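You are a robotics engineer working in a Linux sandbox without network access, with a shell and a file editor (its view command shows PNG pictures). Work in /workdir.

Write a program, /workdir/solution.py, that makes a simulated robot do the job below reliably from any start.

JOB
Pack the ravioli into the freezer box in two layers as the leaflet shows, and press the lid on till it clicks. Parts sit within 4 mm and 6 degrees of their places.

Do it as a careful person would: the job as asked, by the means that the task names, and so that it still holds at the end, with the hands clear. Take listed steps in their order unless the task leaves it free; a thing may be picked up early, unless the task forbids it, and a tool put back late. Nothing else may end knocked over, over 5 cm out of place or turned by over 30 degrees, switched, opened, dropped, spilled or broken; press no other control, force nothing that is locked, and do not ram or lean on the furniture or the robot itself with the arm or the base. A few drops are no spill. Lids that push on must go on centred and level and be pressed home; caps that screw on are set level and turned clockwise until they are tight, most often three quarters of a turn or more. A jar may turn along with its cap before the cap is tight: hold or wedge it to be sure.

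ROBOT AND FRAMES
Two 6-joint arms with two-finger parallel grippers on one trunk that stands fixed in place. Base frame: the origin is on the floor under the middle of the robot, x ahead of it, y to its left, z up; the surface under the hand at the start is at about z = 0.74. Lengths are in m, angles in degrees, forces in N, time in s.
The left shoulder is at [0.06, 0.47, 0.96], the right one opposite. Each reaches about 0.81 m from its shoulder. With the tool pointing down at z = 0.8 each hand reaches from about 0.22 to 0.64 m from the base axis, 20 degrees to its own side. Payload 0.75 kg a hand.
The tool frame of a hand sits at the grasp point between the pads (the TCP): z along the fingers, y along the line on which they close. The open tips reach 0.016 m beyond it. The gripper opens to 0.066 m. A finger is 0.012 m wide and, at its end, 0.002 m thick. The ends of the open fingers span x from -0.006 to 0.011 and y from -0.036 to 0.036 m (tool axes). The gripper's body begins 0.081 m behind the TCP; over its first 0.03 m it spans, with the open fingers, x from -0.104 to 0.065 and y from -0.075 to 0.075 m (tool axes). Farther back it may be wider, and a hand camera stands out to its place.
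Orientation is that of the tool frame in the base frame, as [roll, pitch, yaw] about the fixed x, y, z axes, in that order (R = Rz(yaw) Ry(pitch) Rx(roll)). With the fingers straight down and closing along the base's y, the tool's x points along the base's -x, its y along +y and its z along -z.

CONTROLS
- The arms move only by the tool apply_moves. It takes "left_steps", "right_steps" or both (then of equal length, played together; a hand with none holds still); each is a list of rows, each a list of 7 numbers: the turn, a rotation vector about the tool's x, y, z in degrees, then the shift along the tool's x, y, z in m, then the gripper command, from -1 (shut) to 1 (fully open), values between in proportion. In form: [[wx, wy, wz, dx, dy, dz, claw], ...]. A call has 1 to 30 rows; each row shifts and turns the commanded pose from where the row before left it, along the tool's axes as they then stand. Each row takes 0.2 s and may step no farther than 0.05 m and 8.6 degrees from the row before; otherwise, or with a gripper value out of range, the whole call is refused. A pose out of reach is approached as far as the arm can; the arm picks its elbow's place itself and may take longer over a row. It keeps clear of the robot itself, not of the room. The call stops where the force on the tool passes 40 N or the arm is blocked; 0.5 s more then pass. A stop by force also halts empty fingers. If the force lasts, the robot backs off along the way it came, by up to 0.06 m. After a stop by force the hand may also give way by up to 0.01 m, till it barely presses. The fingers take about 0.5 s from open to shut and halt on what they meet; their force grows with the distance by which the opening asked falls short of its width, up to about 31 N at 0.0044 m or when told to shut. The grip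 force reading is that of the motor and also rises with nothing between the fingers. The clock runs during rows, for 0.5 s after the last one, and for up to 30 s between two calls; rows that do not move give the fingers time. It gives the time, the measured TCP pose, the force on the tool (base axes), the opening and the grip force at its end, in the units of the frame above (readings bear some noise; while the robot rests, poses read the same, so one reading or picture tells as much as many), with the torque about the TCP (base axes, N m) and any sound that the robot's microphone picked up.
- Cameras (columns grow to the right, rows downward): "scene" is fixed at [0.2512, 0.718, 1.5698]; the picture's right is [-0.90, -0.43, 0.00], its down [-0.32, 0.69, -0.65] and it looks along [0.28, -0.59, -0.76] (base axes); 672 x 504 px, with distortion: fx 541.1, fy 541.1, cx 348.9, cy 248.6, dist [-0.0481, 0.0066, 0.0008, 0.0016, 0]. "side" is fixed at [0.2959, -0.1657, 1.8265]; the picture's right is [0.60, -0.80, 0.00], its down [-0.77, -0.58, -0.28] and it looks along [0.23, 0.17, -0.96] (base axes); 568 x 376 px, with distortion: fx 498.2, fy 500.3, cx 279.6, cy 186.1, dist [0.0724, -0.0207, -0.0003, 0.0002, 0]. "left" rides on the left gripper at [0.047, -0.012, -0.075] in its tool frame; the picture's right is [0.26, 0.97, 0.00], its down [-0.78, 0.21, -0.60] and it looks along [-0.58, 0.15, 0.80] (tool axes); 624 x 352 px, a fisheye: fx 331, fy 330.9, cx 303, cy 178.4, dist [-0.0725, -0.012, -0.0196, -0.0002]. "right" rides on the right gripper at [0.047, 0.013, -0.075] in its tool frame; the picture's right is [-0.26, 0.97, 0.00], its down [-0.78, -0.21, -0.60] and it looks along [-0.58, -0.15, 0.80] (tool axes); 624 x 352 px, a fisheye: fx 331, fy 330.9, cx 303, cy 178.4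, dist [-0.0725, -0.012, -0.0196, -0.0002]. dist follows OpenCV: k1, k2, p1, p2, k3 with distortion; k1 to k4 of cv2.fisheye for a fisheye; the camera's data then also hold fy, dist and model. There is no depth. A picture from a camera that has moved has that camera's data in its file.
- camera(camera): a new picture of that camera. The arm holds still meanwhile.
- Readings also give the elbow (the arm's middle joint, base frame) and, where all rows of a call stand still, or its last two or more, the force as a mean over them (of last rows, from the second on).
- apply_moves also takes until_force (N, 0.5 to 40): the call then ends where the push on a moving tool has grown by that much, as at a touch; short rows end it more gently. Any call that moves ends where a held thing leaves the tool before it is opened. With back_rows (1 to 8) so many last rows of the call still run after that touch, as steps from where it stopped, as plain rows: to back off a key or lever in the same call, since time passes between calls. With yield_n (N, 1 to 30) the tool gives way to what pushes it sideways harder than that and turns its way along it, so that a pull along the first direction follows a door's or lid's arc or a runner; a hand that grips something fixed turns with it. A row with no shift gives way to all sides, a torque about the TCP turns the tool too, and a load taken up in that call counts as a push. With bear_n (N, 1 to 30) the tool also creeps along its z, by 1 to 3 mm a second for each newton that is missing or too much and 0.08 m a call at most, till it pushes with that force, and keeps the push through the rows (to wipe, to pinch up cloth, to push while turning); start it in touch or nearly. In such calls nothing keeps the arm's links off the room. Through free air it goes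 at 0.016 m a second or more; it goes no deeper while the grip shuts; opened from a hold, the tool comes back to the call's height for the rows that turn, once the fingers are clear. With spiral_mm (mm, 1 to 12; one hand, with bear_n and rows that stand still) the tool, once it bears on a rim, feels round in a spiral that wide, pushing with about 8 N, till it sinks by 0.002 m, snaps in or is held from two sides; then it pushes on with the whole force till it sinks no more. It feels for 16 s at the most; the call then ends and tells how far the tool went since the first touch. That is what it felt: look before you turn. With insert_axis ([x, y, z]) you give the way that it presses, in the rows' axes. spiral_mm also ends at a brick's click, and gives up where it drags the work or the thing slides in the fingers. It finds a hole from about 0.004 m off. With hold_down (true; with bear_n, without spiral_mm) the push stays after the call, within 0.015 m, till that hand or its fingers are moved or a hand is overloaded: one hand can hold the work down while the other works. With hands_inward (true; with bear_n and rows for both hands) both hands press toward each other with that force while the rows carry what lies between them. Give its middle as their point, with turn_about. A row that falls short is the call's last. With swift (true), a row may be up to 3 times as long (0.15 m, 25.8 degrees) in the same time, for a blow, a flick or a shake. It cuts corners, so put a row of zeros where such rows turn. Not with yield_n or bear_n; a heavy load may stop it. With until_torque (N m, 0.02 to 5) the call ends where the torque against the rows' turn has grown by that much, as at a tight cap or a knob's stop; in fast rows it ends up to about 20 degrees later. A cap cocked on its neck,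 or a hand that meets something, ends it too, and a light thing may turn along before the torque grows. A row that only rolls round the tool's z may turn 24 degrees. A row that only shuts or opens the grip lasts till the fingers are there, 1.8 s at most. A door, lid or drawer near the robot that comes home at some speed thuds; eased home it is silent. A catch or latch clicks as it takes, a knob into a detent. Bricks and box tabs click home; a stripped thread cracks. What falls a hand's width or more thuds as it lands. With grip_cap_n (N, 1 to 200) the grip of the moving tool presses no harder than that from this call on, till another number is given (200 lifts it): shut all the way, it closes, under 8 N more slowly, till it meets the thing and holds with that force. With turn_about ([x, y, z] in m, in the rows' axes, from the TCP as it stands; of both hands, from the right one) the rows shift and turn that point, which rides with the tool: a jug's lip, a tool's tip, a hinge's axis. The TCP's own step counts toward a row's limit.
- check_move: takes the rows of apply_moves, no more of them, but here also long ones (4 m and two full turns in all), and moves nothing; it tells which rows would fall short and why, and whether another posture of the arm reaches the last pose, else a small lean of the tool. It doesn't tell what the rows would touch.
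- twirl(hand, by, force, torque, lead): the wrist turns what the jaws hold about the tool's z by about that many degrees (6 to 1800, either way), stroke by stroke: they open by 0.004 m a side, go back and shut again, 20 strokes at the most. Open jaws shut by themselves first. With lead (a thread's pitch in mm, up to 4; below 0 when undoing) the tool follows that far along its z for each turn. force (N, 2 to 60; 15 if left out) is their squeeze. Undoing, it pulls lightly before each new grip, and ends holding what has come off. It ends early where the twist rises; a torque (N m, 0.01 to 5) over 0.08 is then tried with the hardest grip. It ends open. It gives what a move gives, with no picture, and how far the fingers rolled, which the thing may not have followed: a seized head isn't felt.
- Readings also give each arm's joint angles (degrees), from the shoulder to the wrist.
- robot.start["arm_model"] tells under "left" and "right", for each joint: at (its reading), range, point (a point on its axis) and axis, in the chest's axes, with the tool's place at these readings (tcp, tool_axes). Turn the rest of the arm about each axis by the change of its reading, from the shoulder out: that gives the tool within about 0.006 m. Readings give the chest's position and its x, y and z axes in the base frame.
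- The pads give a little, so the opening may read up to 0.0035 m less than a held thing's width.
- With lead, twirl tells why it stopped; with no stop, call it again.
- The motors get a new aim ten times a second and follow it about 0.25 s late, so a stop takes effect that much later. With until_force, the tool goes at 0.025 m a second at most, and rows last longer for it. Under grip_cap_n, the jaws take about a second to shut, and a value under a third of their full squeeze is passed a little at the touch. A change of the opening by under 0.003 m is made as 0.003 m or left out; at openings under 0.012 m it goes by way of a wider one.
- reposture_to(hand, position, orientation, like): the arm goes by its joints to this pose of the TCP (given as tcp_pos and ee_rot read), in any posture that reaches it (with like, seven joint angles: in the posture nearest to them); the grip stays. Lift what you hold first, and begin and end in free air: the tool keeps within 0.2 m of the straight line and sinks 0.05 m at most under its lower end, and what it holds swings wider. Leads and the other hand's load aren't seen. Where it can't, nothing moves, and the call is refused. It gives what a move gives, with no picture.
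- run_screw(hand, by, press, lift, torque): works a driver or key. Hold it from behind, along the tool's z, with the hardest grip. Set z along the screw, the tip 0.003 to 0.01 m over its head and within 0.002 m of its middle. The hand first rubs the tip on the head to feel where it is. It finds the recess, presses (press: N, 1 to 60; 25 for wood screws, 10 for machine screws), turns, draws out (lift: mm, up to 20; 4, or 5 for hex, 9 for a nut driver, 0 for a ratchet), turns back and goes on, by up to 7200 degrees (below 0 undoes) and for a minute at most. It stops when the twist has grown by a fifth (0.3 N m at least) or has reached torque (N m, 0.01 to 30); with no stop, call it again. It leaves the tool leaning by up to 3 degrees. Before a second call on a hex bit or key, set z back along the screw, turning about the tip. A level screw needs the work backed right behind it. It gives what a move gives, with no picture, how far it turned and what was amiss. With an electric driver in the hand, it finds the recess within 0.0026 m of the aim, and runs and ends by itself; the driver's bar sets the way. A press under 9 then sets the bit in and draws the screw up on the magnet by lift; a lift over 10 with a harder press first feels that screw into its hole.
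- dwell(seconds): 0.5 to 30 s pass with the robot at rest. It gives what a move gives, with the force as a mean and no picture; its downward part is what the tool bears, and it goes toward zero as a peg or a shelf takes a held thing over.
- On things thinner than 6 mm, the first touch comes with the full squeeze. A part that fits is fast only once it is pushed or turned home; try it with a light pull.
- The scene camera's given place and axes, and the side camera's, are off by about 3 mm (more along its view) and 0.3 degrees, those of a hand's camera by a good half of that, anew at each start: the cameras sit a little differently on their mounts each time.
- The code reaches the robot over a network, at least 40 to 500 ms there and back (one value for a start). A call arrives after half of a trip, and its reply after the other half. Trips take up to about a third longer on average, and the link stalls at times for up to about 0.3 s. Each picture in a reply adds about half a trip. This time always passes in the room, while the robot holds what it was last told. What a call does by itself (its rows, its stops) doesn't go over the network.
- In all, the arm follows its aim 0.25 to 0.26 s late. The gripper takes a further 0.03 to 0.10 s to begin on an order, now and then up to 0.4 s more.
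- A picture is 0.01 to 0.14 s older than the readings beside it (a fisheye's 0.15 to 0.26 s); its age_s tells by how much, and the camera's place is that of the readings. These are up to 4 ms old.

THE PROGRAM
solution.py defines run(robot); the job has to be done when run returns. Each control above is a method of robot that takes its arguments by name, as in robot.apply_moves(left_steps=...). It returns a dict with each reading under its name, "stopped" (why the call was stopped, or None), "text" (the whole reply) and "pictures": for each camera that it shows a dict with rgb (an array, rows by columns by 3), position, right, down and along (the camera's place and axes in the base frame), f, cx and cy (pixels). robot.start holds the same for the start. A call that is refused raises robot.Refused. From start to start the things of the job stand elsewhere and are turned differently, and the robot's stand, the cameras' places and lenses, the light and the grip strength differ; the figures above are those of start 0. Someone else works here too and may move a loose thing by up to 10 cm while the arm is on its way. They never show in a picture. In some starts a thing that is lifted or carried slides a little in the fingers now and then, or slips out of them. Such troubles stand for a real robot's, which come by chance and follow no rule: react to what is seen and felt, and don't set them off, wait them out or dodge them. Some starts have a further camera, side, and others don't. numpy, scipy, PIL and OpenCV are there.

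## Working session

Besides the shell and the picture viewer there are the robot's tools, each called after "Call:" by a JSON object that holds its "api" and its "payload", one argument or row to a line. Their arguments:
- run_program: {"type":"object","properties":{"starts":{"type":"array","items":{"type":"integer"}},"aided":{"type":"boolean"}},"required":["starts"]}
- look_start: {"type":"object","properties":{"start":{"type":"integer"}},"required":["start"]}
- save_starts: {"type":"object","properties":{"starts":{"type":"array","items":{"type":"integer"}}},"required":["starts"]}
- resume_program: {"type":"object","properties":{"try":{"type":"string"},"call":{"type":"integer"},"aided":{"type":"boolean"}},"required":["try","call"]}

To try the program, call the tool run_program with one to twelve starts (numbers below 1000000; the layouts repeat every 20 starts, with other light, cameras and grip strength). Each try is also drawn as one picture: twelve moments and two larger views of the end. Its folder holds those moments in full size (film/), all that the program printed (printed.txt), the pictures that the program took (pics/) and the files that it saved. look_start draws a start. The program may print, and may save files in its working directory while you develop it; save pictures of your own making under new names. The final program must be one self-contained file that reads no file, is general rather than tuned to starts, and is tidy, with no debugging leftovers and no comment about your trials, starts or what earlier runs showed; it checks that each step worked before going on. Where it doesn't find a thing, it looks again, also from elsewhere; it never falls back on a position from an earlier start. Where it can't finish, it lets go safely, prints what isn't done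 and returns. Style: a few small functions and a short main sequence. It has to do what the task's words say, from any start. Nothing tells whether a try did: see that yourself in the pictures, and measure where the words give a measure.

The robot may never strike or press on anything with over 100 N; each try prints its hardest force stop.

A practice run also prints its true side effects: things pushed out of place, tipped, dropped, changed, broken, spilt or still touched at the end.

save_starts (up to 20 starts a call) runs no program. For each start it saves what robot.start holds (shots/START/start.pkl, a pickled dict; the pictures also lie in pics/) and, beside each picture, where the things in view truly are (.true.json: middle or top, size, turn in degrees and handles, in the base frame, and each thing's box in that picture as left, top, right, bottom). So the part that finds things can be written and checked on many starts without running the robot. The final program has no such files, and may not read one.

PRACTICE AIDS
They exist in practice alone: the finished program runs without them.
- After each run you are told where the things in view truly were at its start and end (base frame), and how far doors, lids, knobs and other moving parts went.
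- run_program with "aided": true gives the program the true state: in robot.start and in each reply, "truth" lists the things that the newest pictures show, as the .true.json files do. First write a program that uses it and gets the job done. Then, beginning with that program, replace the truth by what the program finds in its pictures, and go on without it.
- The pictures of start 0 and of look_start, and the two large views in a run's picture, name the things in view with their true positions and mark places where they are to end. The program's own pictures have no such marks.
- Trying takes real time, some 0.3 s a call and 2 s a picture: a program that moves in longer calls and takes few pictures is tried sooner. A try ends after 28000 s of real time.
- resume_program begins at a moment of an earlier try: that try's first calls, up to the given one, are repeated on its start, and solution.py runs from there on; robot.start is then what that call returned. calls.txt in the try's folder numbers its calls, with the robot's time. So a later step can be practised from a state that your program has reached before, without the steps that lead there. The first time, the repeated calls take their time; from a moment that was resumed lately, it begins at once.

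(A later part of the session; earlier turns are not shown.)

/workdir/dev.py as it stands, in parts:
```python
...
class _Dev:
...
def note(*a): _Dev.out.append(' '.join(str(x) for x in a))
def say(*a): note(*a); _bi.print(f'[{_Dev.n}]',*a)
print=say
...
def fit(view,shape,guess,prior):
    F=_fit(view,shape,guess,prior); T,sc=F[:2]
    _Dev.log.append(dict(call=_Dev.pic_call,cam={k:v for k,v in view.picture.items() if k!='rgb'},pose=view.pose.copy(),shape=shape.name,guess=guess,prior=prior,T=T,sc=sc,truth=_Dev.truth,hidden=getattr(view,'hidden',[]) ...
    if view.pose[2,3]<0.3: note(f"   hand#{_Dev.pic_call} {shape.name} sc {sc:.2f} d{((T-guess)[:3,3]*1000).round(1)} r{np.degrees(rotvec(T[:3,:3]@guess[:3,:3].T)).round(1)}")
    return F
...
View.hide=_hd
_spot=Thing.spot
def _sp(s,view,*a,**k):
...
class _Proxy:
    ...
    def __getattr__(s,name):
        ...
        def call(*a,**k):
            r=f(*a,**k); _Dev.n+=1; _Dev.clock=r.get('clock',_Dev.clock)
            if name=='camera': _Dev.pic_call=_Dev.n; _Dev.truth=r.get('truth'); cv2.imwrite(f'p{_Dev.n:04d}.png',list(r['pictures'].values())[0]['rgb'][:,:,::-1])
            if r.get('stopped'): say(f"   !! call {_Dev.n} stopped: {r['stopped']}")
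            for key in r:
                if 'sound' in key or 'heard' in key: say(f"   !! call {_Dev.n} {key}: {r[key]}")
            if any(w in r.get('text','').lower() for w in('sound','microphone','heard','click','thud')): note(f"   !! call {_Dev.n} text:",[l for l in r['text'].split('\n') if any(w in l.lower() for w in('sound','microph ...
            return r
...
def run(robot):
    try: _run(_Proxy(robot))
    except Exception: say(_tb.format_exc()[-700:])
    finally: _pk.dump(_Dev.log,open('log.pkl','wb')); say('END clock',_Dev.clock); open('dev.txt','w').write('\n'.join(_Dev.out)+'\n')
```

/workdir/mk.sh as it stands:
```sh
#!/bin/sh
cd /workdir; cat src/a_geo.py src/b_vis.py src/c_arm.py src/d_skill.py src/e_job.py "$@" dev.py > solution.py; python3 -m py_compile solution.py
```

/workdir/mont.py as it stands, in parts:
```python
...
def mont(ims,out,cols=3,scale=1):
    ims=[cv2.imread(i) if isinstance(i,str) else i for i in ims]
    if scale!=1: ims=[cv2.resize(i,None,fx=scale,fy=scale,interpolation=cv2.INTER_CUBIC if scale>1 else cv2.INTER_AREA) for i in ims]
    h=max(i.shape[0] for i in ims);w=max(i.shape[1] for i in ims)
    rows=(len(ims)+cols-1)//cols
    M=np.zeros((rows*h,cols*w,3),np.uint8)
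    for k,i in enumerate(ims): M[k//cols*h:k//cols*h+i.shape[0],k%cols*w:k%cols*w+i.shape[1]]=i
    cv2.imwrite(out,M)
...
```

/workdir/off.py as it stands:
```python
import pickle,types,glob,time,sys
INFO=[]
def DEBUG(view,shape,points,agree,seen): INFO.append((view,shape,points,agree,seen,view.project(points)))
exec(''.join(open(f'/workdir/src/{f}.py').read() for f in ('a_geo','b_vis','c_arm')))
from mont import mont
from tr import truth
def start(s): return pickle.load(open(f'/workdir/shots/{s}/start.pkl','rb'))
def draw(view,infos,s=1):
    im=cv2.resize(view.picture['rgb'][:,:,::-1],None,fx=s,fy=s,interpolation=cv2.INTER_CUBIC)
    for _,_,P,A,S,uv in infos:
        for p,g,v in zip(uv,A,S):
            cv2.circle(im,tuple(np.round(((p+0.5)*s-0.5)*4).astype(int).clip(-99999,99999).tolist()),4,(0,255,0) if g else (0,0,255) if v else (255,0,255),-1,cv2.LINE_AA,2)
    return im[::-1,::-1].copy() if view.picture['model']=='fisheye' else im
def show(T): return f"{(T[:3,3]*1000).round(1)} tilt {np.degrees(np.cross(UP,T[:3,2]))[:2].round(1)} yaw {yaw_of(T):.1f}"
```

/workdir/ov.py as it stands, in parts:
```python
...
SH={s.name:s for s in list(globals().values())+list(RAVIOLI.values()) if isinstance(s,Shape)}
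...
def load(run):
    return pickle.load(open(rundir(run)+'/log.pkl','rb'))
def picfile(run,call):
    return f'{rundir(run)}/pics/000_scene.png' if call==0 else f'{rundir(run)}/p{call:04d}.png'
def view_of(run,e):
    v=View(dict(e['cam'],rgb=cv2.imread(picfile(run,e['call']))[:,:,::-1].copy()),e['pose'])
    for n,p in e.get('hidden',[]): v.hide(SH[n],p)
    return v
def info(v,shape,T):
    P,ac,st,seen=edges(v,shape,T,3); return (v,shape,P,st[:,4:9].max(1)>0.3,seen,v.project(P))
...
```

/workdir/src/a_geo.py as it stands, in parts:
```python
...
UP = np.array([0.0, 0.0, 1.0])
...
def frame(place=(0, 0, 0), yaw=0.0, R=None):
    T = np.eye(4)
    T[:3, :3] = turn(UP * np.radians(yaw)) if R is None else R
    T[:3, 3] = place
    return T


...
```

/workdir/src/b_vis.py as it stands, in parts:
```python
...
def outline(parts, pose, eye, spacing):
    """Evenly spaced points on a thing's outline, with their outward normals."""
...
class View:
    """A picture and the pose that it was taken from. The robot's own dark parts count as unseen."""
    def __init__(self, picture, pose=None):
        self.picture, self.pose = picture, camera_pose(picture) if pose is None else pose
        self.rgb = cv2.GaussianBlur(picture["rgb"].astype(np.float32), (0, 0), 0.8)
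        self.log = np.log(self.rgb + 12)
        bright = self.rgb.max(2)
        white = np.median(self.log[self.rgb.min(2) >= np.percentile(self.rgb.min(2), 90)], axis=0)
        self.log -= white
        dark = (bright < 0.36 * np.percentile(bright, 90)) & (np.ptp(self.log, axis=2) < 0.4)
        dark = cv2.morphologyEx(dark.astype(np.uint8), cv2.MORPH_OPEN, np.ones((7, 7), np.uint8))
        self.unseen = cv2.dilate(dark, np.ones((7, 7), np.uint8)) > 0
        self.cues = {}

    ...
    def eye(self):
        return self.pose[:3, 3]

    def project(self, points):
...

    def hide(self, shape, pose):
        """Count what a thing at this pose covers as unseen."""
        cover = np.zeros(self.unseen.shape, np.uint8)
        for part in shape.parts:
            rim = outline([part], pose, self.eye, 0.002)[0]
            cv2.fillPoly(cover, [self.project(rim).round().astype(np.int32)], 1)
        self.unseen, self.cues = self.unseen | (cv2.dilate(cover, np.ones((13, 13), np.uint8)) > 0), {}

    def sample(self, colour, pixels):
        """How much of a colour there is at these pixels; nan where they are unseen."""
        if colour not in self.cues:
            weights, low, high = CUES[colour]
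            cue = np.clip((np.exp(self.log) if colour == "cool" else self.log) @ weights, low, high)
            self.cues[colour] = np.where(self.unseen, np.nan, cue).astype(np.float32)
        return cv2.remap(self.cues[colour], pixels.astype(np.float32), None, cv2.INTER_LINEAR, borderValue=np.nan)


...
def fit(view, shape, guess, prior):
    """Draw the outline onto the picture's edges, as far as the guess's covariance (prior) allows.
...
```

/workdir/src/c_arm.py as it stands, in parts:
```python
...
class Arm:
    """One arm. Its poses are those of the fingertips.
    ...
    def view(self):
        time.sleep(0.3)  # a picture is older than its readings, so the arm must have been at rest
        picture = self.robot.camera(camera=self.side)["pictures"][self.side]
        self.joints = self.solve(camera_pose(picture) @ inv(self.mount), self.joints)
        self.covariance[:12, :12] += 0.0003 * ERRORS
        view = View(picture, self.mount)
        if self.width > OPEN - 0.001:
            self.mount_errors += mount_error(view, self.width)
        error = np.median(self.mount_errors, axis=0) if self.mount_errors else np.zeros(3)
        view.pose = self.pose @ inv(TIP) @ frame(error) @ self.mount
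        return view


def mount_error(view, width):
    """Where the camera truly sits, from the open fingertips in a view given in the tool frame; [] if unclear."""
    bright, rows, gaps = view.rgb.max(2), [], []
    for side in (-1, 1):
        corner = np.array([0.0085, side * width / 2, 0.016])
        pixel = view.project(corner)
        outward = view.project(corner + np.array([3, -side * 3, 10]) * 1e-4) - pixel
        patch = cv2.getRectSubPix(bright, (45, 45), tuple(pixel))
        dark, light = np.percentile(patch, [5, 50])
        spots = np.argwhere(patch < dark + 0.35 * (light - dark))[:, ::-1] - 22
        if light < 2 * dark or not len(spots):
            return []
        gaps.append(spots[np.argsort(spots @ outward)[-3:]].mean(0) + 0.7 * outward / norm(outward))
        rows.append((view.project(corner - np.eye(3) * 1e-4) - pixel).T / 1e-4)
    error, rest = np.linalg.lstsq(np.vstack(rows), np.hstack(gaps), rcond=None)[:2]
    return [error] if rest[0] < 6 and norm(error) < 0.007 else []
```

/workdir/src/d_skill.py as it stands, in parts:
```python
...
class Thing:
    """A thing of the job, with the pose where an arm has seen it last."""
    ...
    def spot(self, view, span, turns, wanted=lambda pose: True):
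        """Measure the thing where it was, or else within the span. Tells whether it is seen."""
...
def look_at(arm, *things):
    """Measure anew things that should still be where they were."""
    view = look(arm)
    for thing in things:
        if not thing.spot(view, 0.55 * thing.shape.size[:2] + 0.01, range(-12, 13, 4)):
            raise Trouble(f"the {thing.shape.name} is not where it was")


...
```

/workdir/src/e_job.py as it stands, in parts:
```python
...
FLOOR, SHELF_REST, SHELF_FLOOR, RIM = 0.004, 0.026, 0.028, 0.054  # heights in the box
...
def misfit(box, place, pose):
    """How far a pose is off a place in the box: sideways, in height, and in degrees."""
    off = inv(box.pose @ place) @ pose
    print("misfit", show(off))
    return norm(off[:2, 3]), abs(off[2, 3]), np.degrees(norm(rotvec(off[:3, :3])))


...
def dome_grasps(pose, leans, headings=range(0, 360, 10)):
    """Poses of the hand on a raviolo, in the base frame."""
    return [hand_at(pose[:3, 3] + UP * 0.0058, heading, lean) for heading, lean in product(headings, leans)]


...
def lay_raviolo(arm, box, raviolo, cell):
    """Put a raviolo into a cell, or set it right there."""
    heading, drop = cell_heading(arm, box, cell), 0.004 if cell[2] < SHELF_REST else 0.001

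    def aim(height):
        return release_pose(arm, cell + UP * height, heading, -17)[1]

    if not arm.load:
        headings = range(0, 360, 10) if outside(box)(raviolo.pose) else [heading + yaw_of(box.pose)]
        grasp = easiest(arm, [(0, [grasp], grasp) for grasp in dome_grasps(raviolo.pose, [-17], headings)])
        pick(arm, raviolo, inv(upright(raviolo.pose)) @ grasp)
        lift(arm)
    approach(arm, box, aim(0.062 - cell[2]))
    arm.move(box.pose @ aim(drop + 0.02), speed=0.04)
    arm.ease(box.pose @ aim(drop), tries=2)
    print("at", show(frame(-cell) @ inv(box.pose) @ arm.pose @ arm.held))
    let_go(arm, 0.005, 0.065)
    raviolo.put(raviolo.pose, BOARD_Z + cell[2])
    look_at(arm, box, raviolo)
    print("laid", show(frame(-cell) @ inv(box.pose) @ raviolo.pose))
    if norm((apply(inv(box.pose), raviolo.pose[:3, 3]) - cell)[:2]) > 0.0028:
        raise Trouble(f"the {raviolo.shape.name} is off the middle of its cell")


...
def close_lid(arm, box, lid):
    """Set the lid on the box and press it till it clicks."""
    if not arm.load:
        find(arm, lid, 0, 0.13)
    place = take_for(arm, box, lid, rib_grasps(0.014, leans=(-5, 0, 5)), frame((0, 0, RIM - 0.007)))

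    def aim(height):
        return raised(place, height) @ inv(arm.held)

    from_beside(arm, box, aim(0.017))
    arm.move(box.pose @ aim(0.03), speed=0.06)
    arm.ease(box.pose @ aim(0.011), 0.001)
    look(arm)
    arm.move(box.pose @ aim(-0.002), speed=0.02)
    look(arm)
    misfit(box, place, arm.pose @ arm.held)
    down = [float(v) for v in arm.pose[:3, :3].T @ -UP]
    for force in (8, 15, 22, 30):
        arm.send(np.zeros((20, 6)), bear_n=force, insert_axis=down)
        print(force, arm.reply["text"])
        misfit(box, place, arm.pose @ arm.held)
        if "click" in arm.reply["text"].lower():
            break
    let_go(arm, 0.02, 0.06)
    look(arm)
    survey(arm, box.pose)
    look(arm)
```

View /workdir/v/a.png

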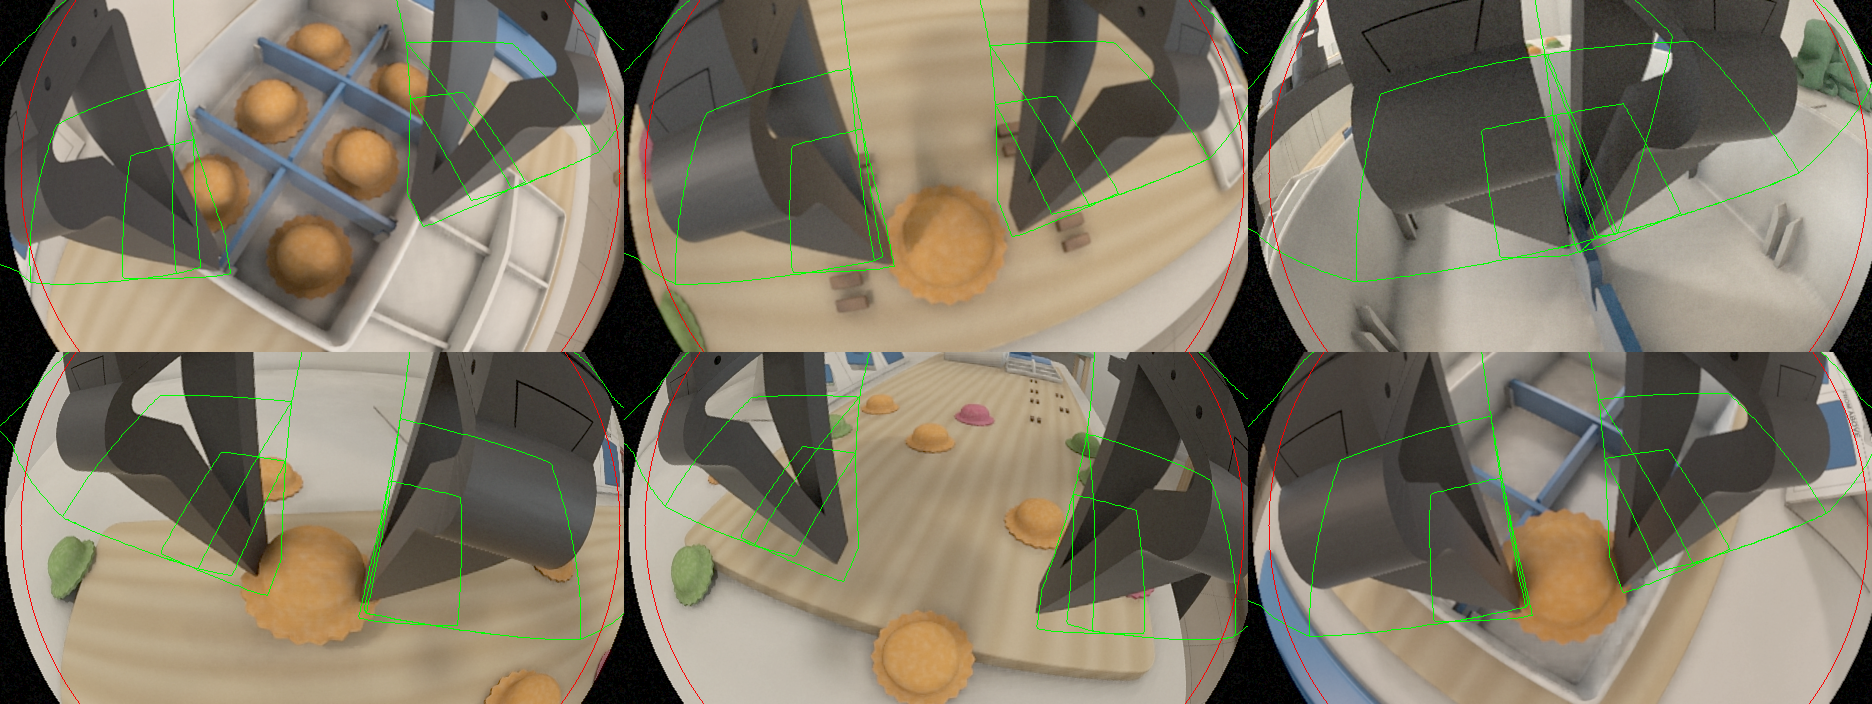

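```bash
cd /workdir && python3 - <<'EOF'
p='src/b_vis.py'; s=open(p).read()
a=s.index('    def hide(self'); b=s.index('    def sample(')
s=s[:a]+'''    def cover(self, parts, pose):
        """The pixels that convex parts at this pose cover, with a margin."""
        cover = np.zeros(self.unseen.shape, np.uint8)
        for part in parts:
            cv2.fillPoly(cover, [self.project(outline([part], pose, self.eye, 0.002)[0]).round().astype(np.int32)], 1)
        return cv2.dilate(cover, np.ones((13, 13), np.uint8)) > 0

    def hide(self, shape, pose):
        self.unseen, self.cues = self.unseen | self.cover(shape.parts, pose), {}

'''+s[b:]
s=s.replace("bright < 0.36 *","bright < 0.4 *")
open(p,'w').write(s)
p='src/c_arm.py'; s=open(p).read()
s=s.replace('''        view = View(picture, self.mount)
''','''        view = hand_view(picture, self.mount, self.width)
''')
s=s.replace('''def mount_error(''','''def hand_view(picture, mount, width):
    """A view in the tool frame. Dark patches count as unseen only at the fingers and the lens's rim."""
    view = View(picture, mount)
    finger = np.array([*product((-3, 11), (-1, 3), [17]), *product((-48, 36), (-1, 85), [-64])]) / 1000 + (0, width / 2, 0)
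    rows, columns = np.indices(view.unseen.shape)
    rim = np.hypot(columns - picture["cx"], rows - picture["cy"]) > 0.9 * picture["f"]
    view.unseen &= rim | view.cover([finger, finger * (1, -1, 1)], np.eye(4))
    return view


def mount_error(''')
open(p,'w').write(s)
p='src/d_skill.py'; s=open(p).read()
s=s.replace('''        if not thing.spot(view, 0.55 * thing.shape.size[:2] + 0.01, range(-12, 13, 4)):''','''        span = 0.55 * thing.shape.size[:2] + 0.01
        if not thing.spot(view, span, range(-12, 13, 4), lambda pose: norm((pose - thing.pose)[:2, 3]) < span[0]):''')
open(p,'w').write(s)
p='src/e_job.py'; s=open(p).read()
s=s.replace('UP * 0.0058','UP * 0.0073').replace('0.004 if cell[2] < SHELF_REST else 0.001','0.002 if cell[2] < SHELF_REST else 0.0005')
s=s.replace('print("misfit"','note("misfit"').replace('print("at"','note("at"').replace('print("laid"','note("laid"').replace('print(force,','note(force,')
open(p,'w').write(s)
p='dev.py'; s=open(p).read()
s=s.replace("hidden=getattr(view,'hidden',[])[:])","hidden=getattr(view,'hidden',[])[:],hv=getattr(view,'hv',None))")
s=s.replace("_spot=Thing.spot","_hv=hand_view\ndef hand_view(p,m,w):\n    v=_hv(p,m,w); v.hv=(m,w); return v\n_spot=Thing.spot")
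s=s.replace("""say(f"   !! call {_Dev.n} stopped: {r['stopped']}")""","""say(f"   !! call {_Dev.n} stopped: {r['stopped'][:130]}")""")
s=s.replace("except Exception: say(_tb.format_exc()[-700:])","except Trouble as t: say('GAVE UP',t)\n    except Exception: say(_tb.format_exc()[-500:])")
open(p,'w').write(s)
p='ov.py'; s=open(p).read()
s=s.replace("""    v=View(dict(e['cam'],rgb=cv2.imread(picfile(run,e['call']))[:,:,::-1].copy()),e['pose'])
""","""    pic=dict(e['cam'],rgb=cv2.imread(picfile(run,e['call']))[:,:,::-1].copy())
    v=hand_view(pic,*e['hv']) if e.get('hv') else View(pic); v.pose=e['pose']
""")
open(p,'w').write(s)
EOF
cat > t26.py <<'EOF'
from ov import *
class R: start=start(0)
ims=[]
for run,c,side,w in(('013_start0',425,'right',.066),('013_start5',382,'right',.066),('013_start10',58,'right',.066),('013_start10',54,'right',.0023),('012_start0',135,'left',.0319),('012_start0',157,'right',.0319)):
    a=Arm(R,side,np.eye(4)); E=[e for e in load(run) if e['call']==c]; I=[]
    for name in dict.fromkeys(e['shape'] for e in E):
        e=[e for e in E if e['shape']==name][0]; e['hv']=(a.mount,w); v=view_of(run,e)
        F=fit(v,SH[name],e['guess'],e['prior']); print(run,c,name,round(e['sc'],2),round(F.share,2)); I.append(info(v,SH[name],F.pose))
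    ims.append(draw(v,I))
mont(ims,'v/a.png',3,1)
EOF
python3 t26.py; ./mk.sh e.py
```

```text
013_start0 425 box 0.59 0.66
013_start0 425 orange raviolo 0.63 1.0
013_start5 382 box 0.68 0.68
013_start5 382 orange raviolo 0.15 0.94
013_start10 58 box 0.71 0.71
013_start10 58 long divider 0.47 0.71
013_start10 54 long divider 0.1 0.07
013_start10 54 box 0.38 0.37
012_start0 135 orange raviolo 0.92 0.92
012_start0 157 orange raviolo 0.82 0.85
012_start0 157 box 0.59 0.59
```

Call:
{"api": "run_program", "payload": {
  "starts": [0,5,10],
  "aided": true
}}

```text
start 0: the program ran to its end; ended at 1491 s after 863 calls; force stops 1, the hardest at 40 N; side effects: fb lid is still touched; picture: runs/014_start0/film.png
truly, at the start (base frame, m): freezer box middle [0.575, 0.0, 0.779], turned -90.0 degrees; long divider middle [0.4, 0.0, 0.763], turned -90.0 degrees; short divider middle [0.445, 0.078, 0.763], turned -90.0 degrees; short divider middle [0.445, -0.078, 0.763], turned -90.0 degrees; box shelf middle [0.447, -0.26, 0.765], turned -88.0 degrees; orange raviolo middle [0.489, 0.452, 0.757], turned -160.0 degrees; orange raviolo middle [0.544, 0.244, 0.761], turned 120.0 degrees; orange raviolo middle [0.735, 0.334, 0.749], turned -34.0 degrees; orange raviolo middle [0.629, 0.168, 0.761], turned -177.0 degrees; orange raviolo middle [0.524, 0.355, 0.761], turned -66.0 degrees; orange raviolo middle [0.605, 0.321, 0.761], turned 90.0 degrees; green raviolo middle [0.382, 0.254, 0.761], turned 86.0 degrees; pink raviolo middle [0.516, 0.16, 0.761], turned -31.0 degrees; green raviolo middle [0.65, 0.248, 0.761], turned -51.0 degrees; green raviolo middle [0.388, 0.178, 0.761], turned -20.0 degrees; pink raviolo middle [0.378, 0.366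, 0.761], turned 53.0 degrees
truly, at the end (base frame, m): freezer box middle [0.579, -0.296, 0.779], turned -93.0 degrees; long divider middle [0.579, -0.295, 0.767], turned -93.0 degrees; short divider middle [0.581, -0.265, 0.767], turned 177.0 degrees; short divider middle [0.578, -0.327, 0.767], turned 177.0 degrees; box shelf middle [0.579, -0.296, 0.791], turned -93.0 degrees; orange raviolo middle [0.55, -0.293, 0.765], turned 54.0 degrees; orange raviolo middle [0.614, -0.235, 0.765], turned 152.0 degrees; orange raviolo middle [0.612, -0.297, 0.765], turned -94.0 degrees; orange raviolo middle [0.549, -0.231, 0.765], turned -69.0 degrees; orange raviolo middle [0.608, -0.36, 0.765], turned -143.0 degrees; orange raviolo middle [0.545, -0.357, 0.765], turned -108.0 degrees; green raviolo middle [0.55, -0.233, 0.79], turned 176.0 degrees; pink raviolo middle [0.608, -0.297, 0.79], turned -54.0 degrees; green raviolo middle [0.607, -0.357, 0.789], turned -124.0 degrees; green raviolo middle [0.544, -0.354, 0.79], turned 168.0 degrees; pink raviolo middle [0.548, -0.294, 0.79], turned 176.0 degrees
[178] TROUBLE the orange raviolo is off the middle of its cell
[436] TROUBLE the box is not where it was
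[441] TROUBLE the box is not where it was
[454] TROUBLE the box is not where it was
[477]    !! call 477 stopped: stopped in row 8 (right hand): the force on the tool passed its limit at 40 N (the readings are from after the stop); the commande
[477] TROUBLE the right arm was stopped: stopped in row 8 (right hand): the force on the tool passed its limit at 40 N (the readings are from after the stop); the commanded pose is now the measured one
[546] TROUBLE the green raviolo is off the middle of its cell
[782] TROUBLE the green raviolo is off the middle of its cell
[819] TROUBLE the box is not where it was
[830] TROUBLE the box was not found
[841] TROUBLE the box was not found
[852] TROUBLE the box was not found
[863] TROUBLE the box was not found
[863] GAVE UP gave up
[863] END clock 1490.4

start 5: the program ran to its end; ended at 1277 s after 753 calls; force stops 1, the hardest at 40 N; side effects: none; picture: runs/014_start5/film.png
truly, at the start (base frame, m): freezer box middle [0.459, -0.087, 0.779], turned 78.0 degrees; long divider middle [0.3, -0.05, 0.763], turned -90.0 degrees; short divider middle [0.345, 0.028, 0.763], turned -90.0 degrees; short divider middle [0.345, -0.128, 0.763], turned -90.0 degrees; box shelf middle [0.347, -0.31, 0.765], turned -88.0 degrees; orange raviolo middle [0.283, 0.308, 0.761], turned 160.0 degrees; orange raviolo middle [0.392, 0.311, 0.761], turned 13.0 degrees; orange raviolo middle [0.56, 0.423, 0.749], turned 121.0 degrees; orange raviolo middle [0.557, 0.093, 0.761], turned 72.0 degrees; orange raviolo middle [0.474, 0.274, 0.761], turned -66.0 degrees; orange raviolo middle [0.632, 0.221, 0.749], turned 7.0 degrees; green raviolo middle [0.315, 0.22, 0.761], turned -135.0 degrees; pink raviolo middle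 [0.396, 0.119, 0.761], turned -26.0 degrees; green raviolo middle [0.55, 0.198, 0.761], turned -51.0 degrees; green raviolo middle [0.285, 0.104, 0.761], turned -23.0 degrees; pink raviolo middle [0.462, 0.385, 0.761], turned 143.0 degrees
truly, at the end (base frame, m): freezer box middle [0.509, -0.352, 0.779], turned 87.0 degrees; long divider middle [0.509, -0.352, 0.767], turned -93.0 degrees; short divider middle [0.511, -0.321, 0.767], turned 177.0 degrees; short divider middle [0.508, -0.383, 0.767], turned 177.0 degrees; box shelf middle [0.51, -0.352, 0.791], turned -93.0 degrees; orange raviolo middle [0.542, -0.292, 0.765], turned -32.0 degrees; orange raviolo middle [0.478, -0.287, 0.765], turned 82.0 degrees; orange raviolo middle [0.474, -0.35, 0.765], turned 36.0 degrees; orange raviolo middle [0.537, -0.416, 0.765], turned 48.0 degrees; orange raviolo middle [0.538, -0.353, 0.765], turned 125.0 degrees; green raviolo middle [0.482, -0.289, 0.79], turned 153.0 degrees; pink raviolo middle [0.478, -0.35, 0.79], turned -28.0 degrees; green raviolo middle [0.538, -0.415, 0.79], turned 63.0 degrees; green raviolo middle [0.543, -0.293, 0.79], turned 176.0 degrees; pink raviolo middle [0.538, -0.354, 0.79], turned -41.0 degrees; green raviolo middle [0.475, -0.413, 0.79], turned -98.0 degrees
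[438] TROUBLE the green raviolo is off the middle of its cell
[589] TROUBLE the green raviolo is not where it was
[701]    !! call 701 stopped: stopped in row 1 (right hand): the force on the tool passed its limit at 40 N (the readings are from after the stop); the commande
[701] TROUBLE the right arm was stopped: stopped in row 1 (right hand): the force on the tool passed its limit at 40 N (the readings are from after the stop); the commanded pose is now the measured one
[714] TROUBLE the box was not found
[727] TROUBLE the box was not found
[740] TROUBLE the box was not found
[753] TROUBLE the box was not found
[753] GAVE UP gave up
[753] END clock 1276.7

start 10: the program ran to its end; ended at 958 s after 490 calls; force stops 0; side effects: fb shelf is still touched; picture: runs/014_start10/film.png
truly, at the start (base frame, m): freezer box middle [0.544, 0.045, 0.779], turned -94.0 degrees; long divider middle [0.391, 0.063, 0.763], turned -91.0 degrees; short divider middle [0.436, 0.141, 0.763], turned -91.0 degrees; short divider middle [0.435, -0.015, 0.763], turned -91.0 degrees; box shelf middle [0.435, -0.197, 0.765], turned -89.0 degrees; orange raviolo middle [0.371, 0.363, 0.761], turned -103.0 degrees; orange raviolo middle [0.387, 0.434, 0.761], turned -162.0 degrees; orange raviolo middle [0.581, 0.419, 0.761], turned -4.0 degrees; orange raviolo middle [0.642, 0.231, 0.761], turned -30.0 degrees; orange raviolo middle [0.446, 0.289, 0.761], turned -25.0 degrees; orange raviolo middle [0.734, 0.502, 0.749], turned 45.0 degrees; green raviolo middle [0.563, 0.347, 0.761], turned -93.0 degrees; pink raviolo middle [0.379, 0.208, 0.761], turned -77.0 degrees; green raviolo middle [0.643, 0.308, 0.761], turned -51.0 degrees; green raviolo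 middle [0.566, 0.232, 0.761], turned -18.0 degrees; pink raviolo middle [0.464, 0.487, 0.761], turned -115.0 degrees
truly, at the end (base frame, m): freezer box middle [0.584, -0.247, 0.779], turned -91.0 degrees; long divider middle [0.583, -0.247, 0.767], turned -91.0 degrees; short divider middle [0.584, -0.216, 0.767], turned 179.0 degrees; short divider middle [0.583, -0.278, 0.767], turned 179.0 degrees; box shelf middle [0.509, -0.245, 0.844], turned 88.0 degrees; orange raviolo middle [0.554, -0.183, 0.765], turned -32.0 degrees; orange raviolo middle [0.618, -0.184, 0.765], turned -166.0 degrees; orange raviolo middle [0.615, -0.31, 0.765], turned -86.0 degrees; orange raviolo middle [0.552, -0.245, 0.765], turned 90.0 degrees; orange raviolo middle [0.616, -0.248, 0.765], turned -56.0 degrees; orange raviolo middle [0.55, -0.309, 0.765], turned -127.0 degrees; green raviolo middle [0.561, 0.346, 0.761], turned -93.0 degrees; pink raviolo middle [0.378, 0.207, 0.761], turned -77.0 degrees; green raviolo middle [0.642, 0.307, 0.761], turned -51.0 degrees; green raviolo middle [0.565, 0.231, 0.761], turned -18.0 degrees; pink raviolo middle [0.463, 0.486, 0.761], turned -115.0 degrees
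[102] TROUBLE the short divider is out of reach
[359] TROUBLE the orange raviolo is off the middle of its cell
[446] TROUBLE the box is not where it was
[455] TROUBLE the box is not where it was
[468] TROUBLE the box is not where it was
[477] TROUBLE the box is not where it was
[490] TROUBLE the box is not where it was
[490] GAVE UP gave up
[490] END clock 957.5
```

```bash
cd /workdir; sed -n '/spot#42[5-9] box/,/== fit_shelf/p' runs/014_start0/dev.txt | cut -c1-200 | head -110; python3 ov.py 014_start0 430-500
```

```text
(no output)
```

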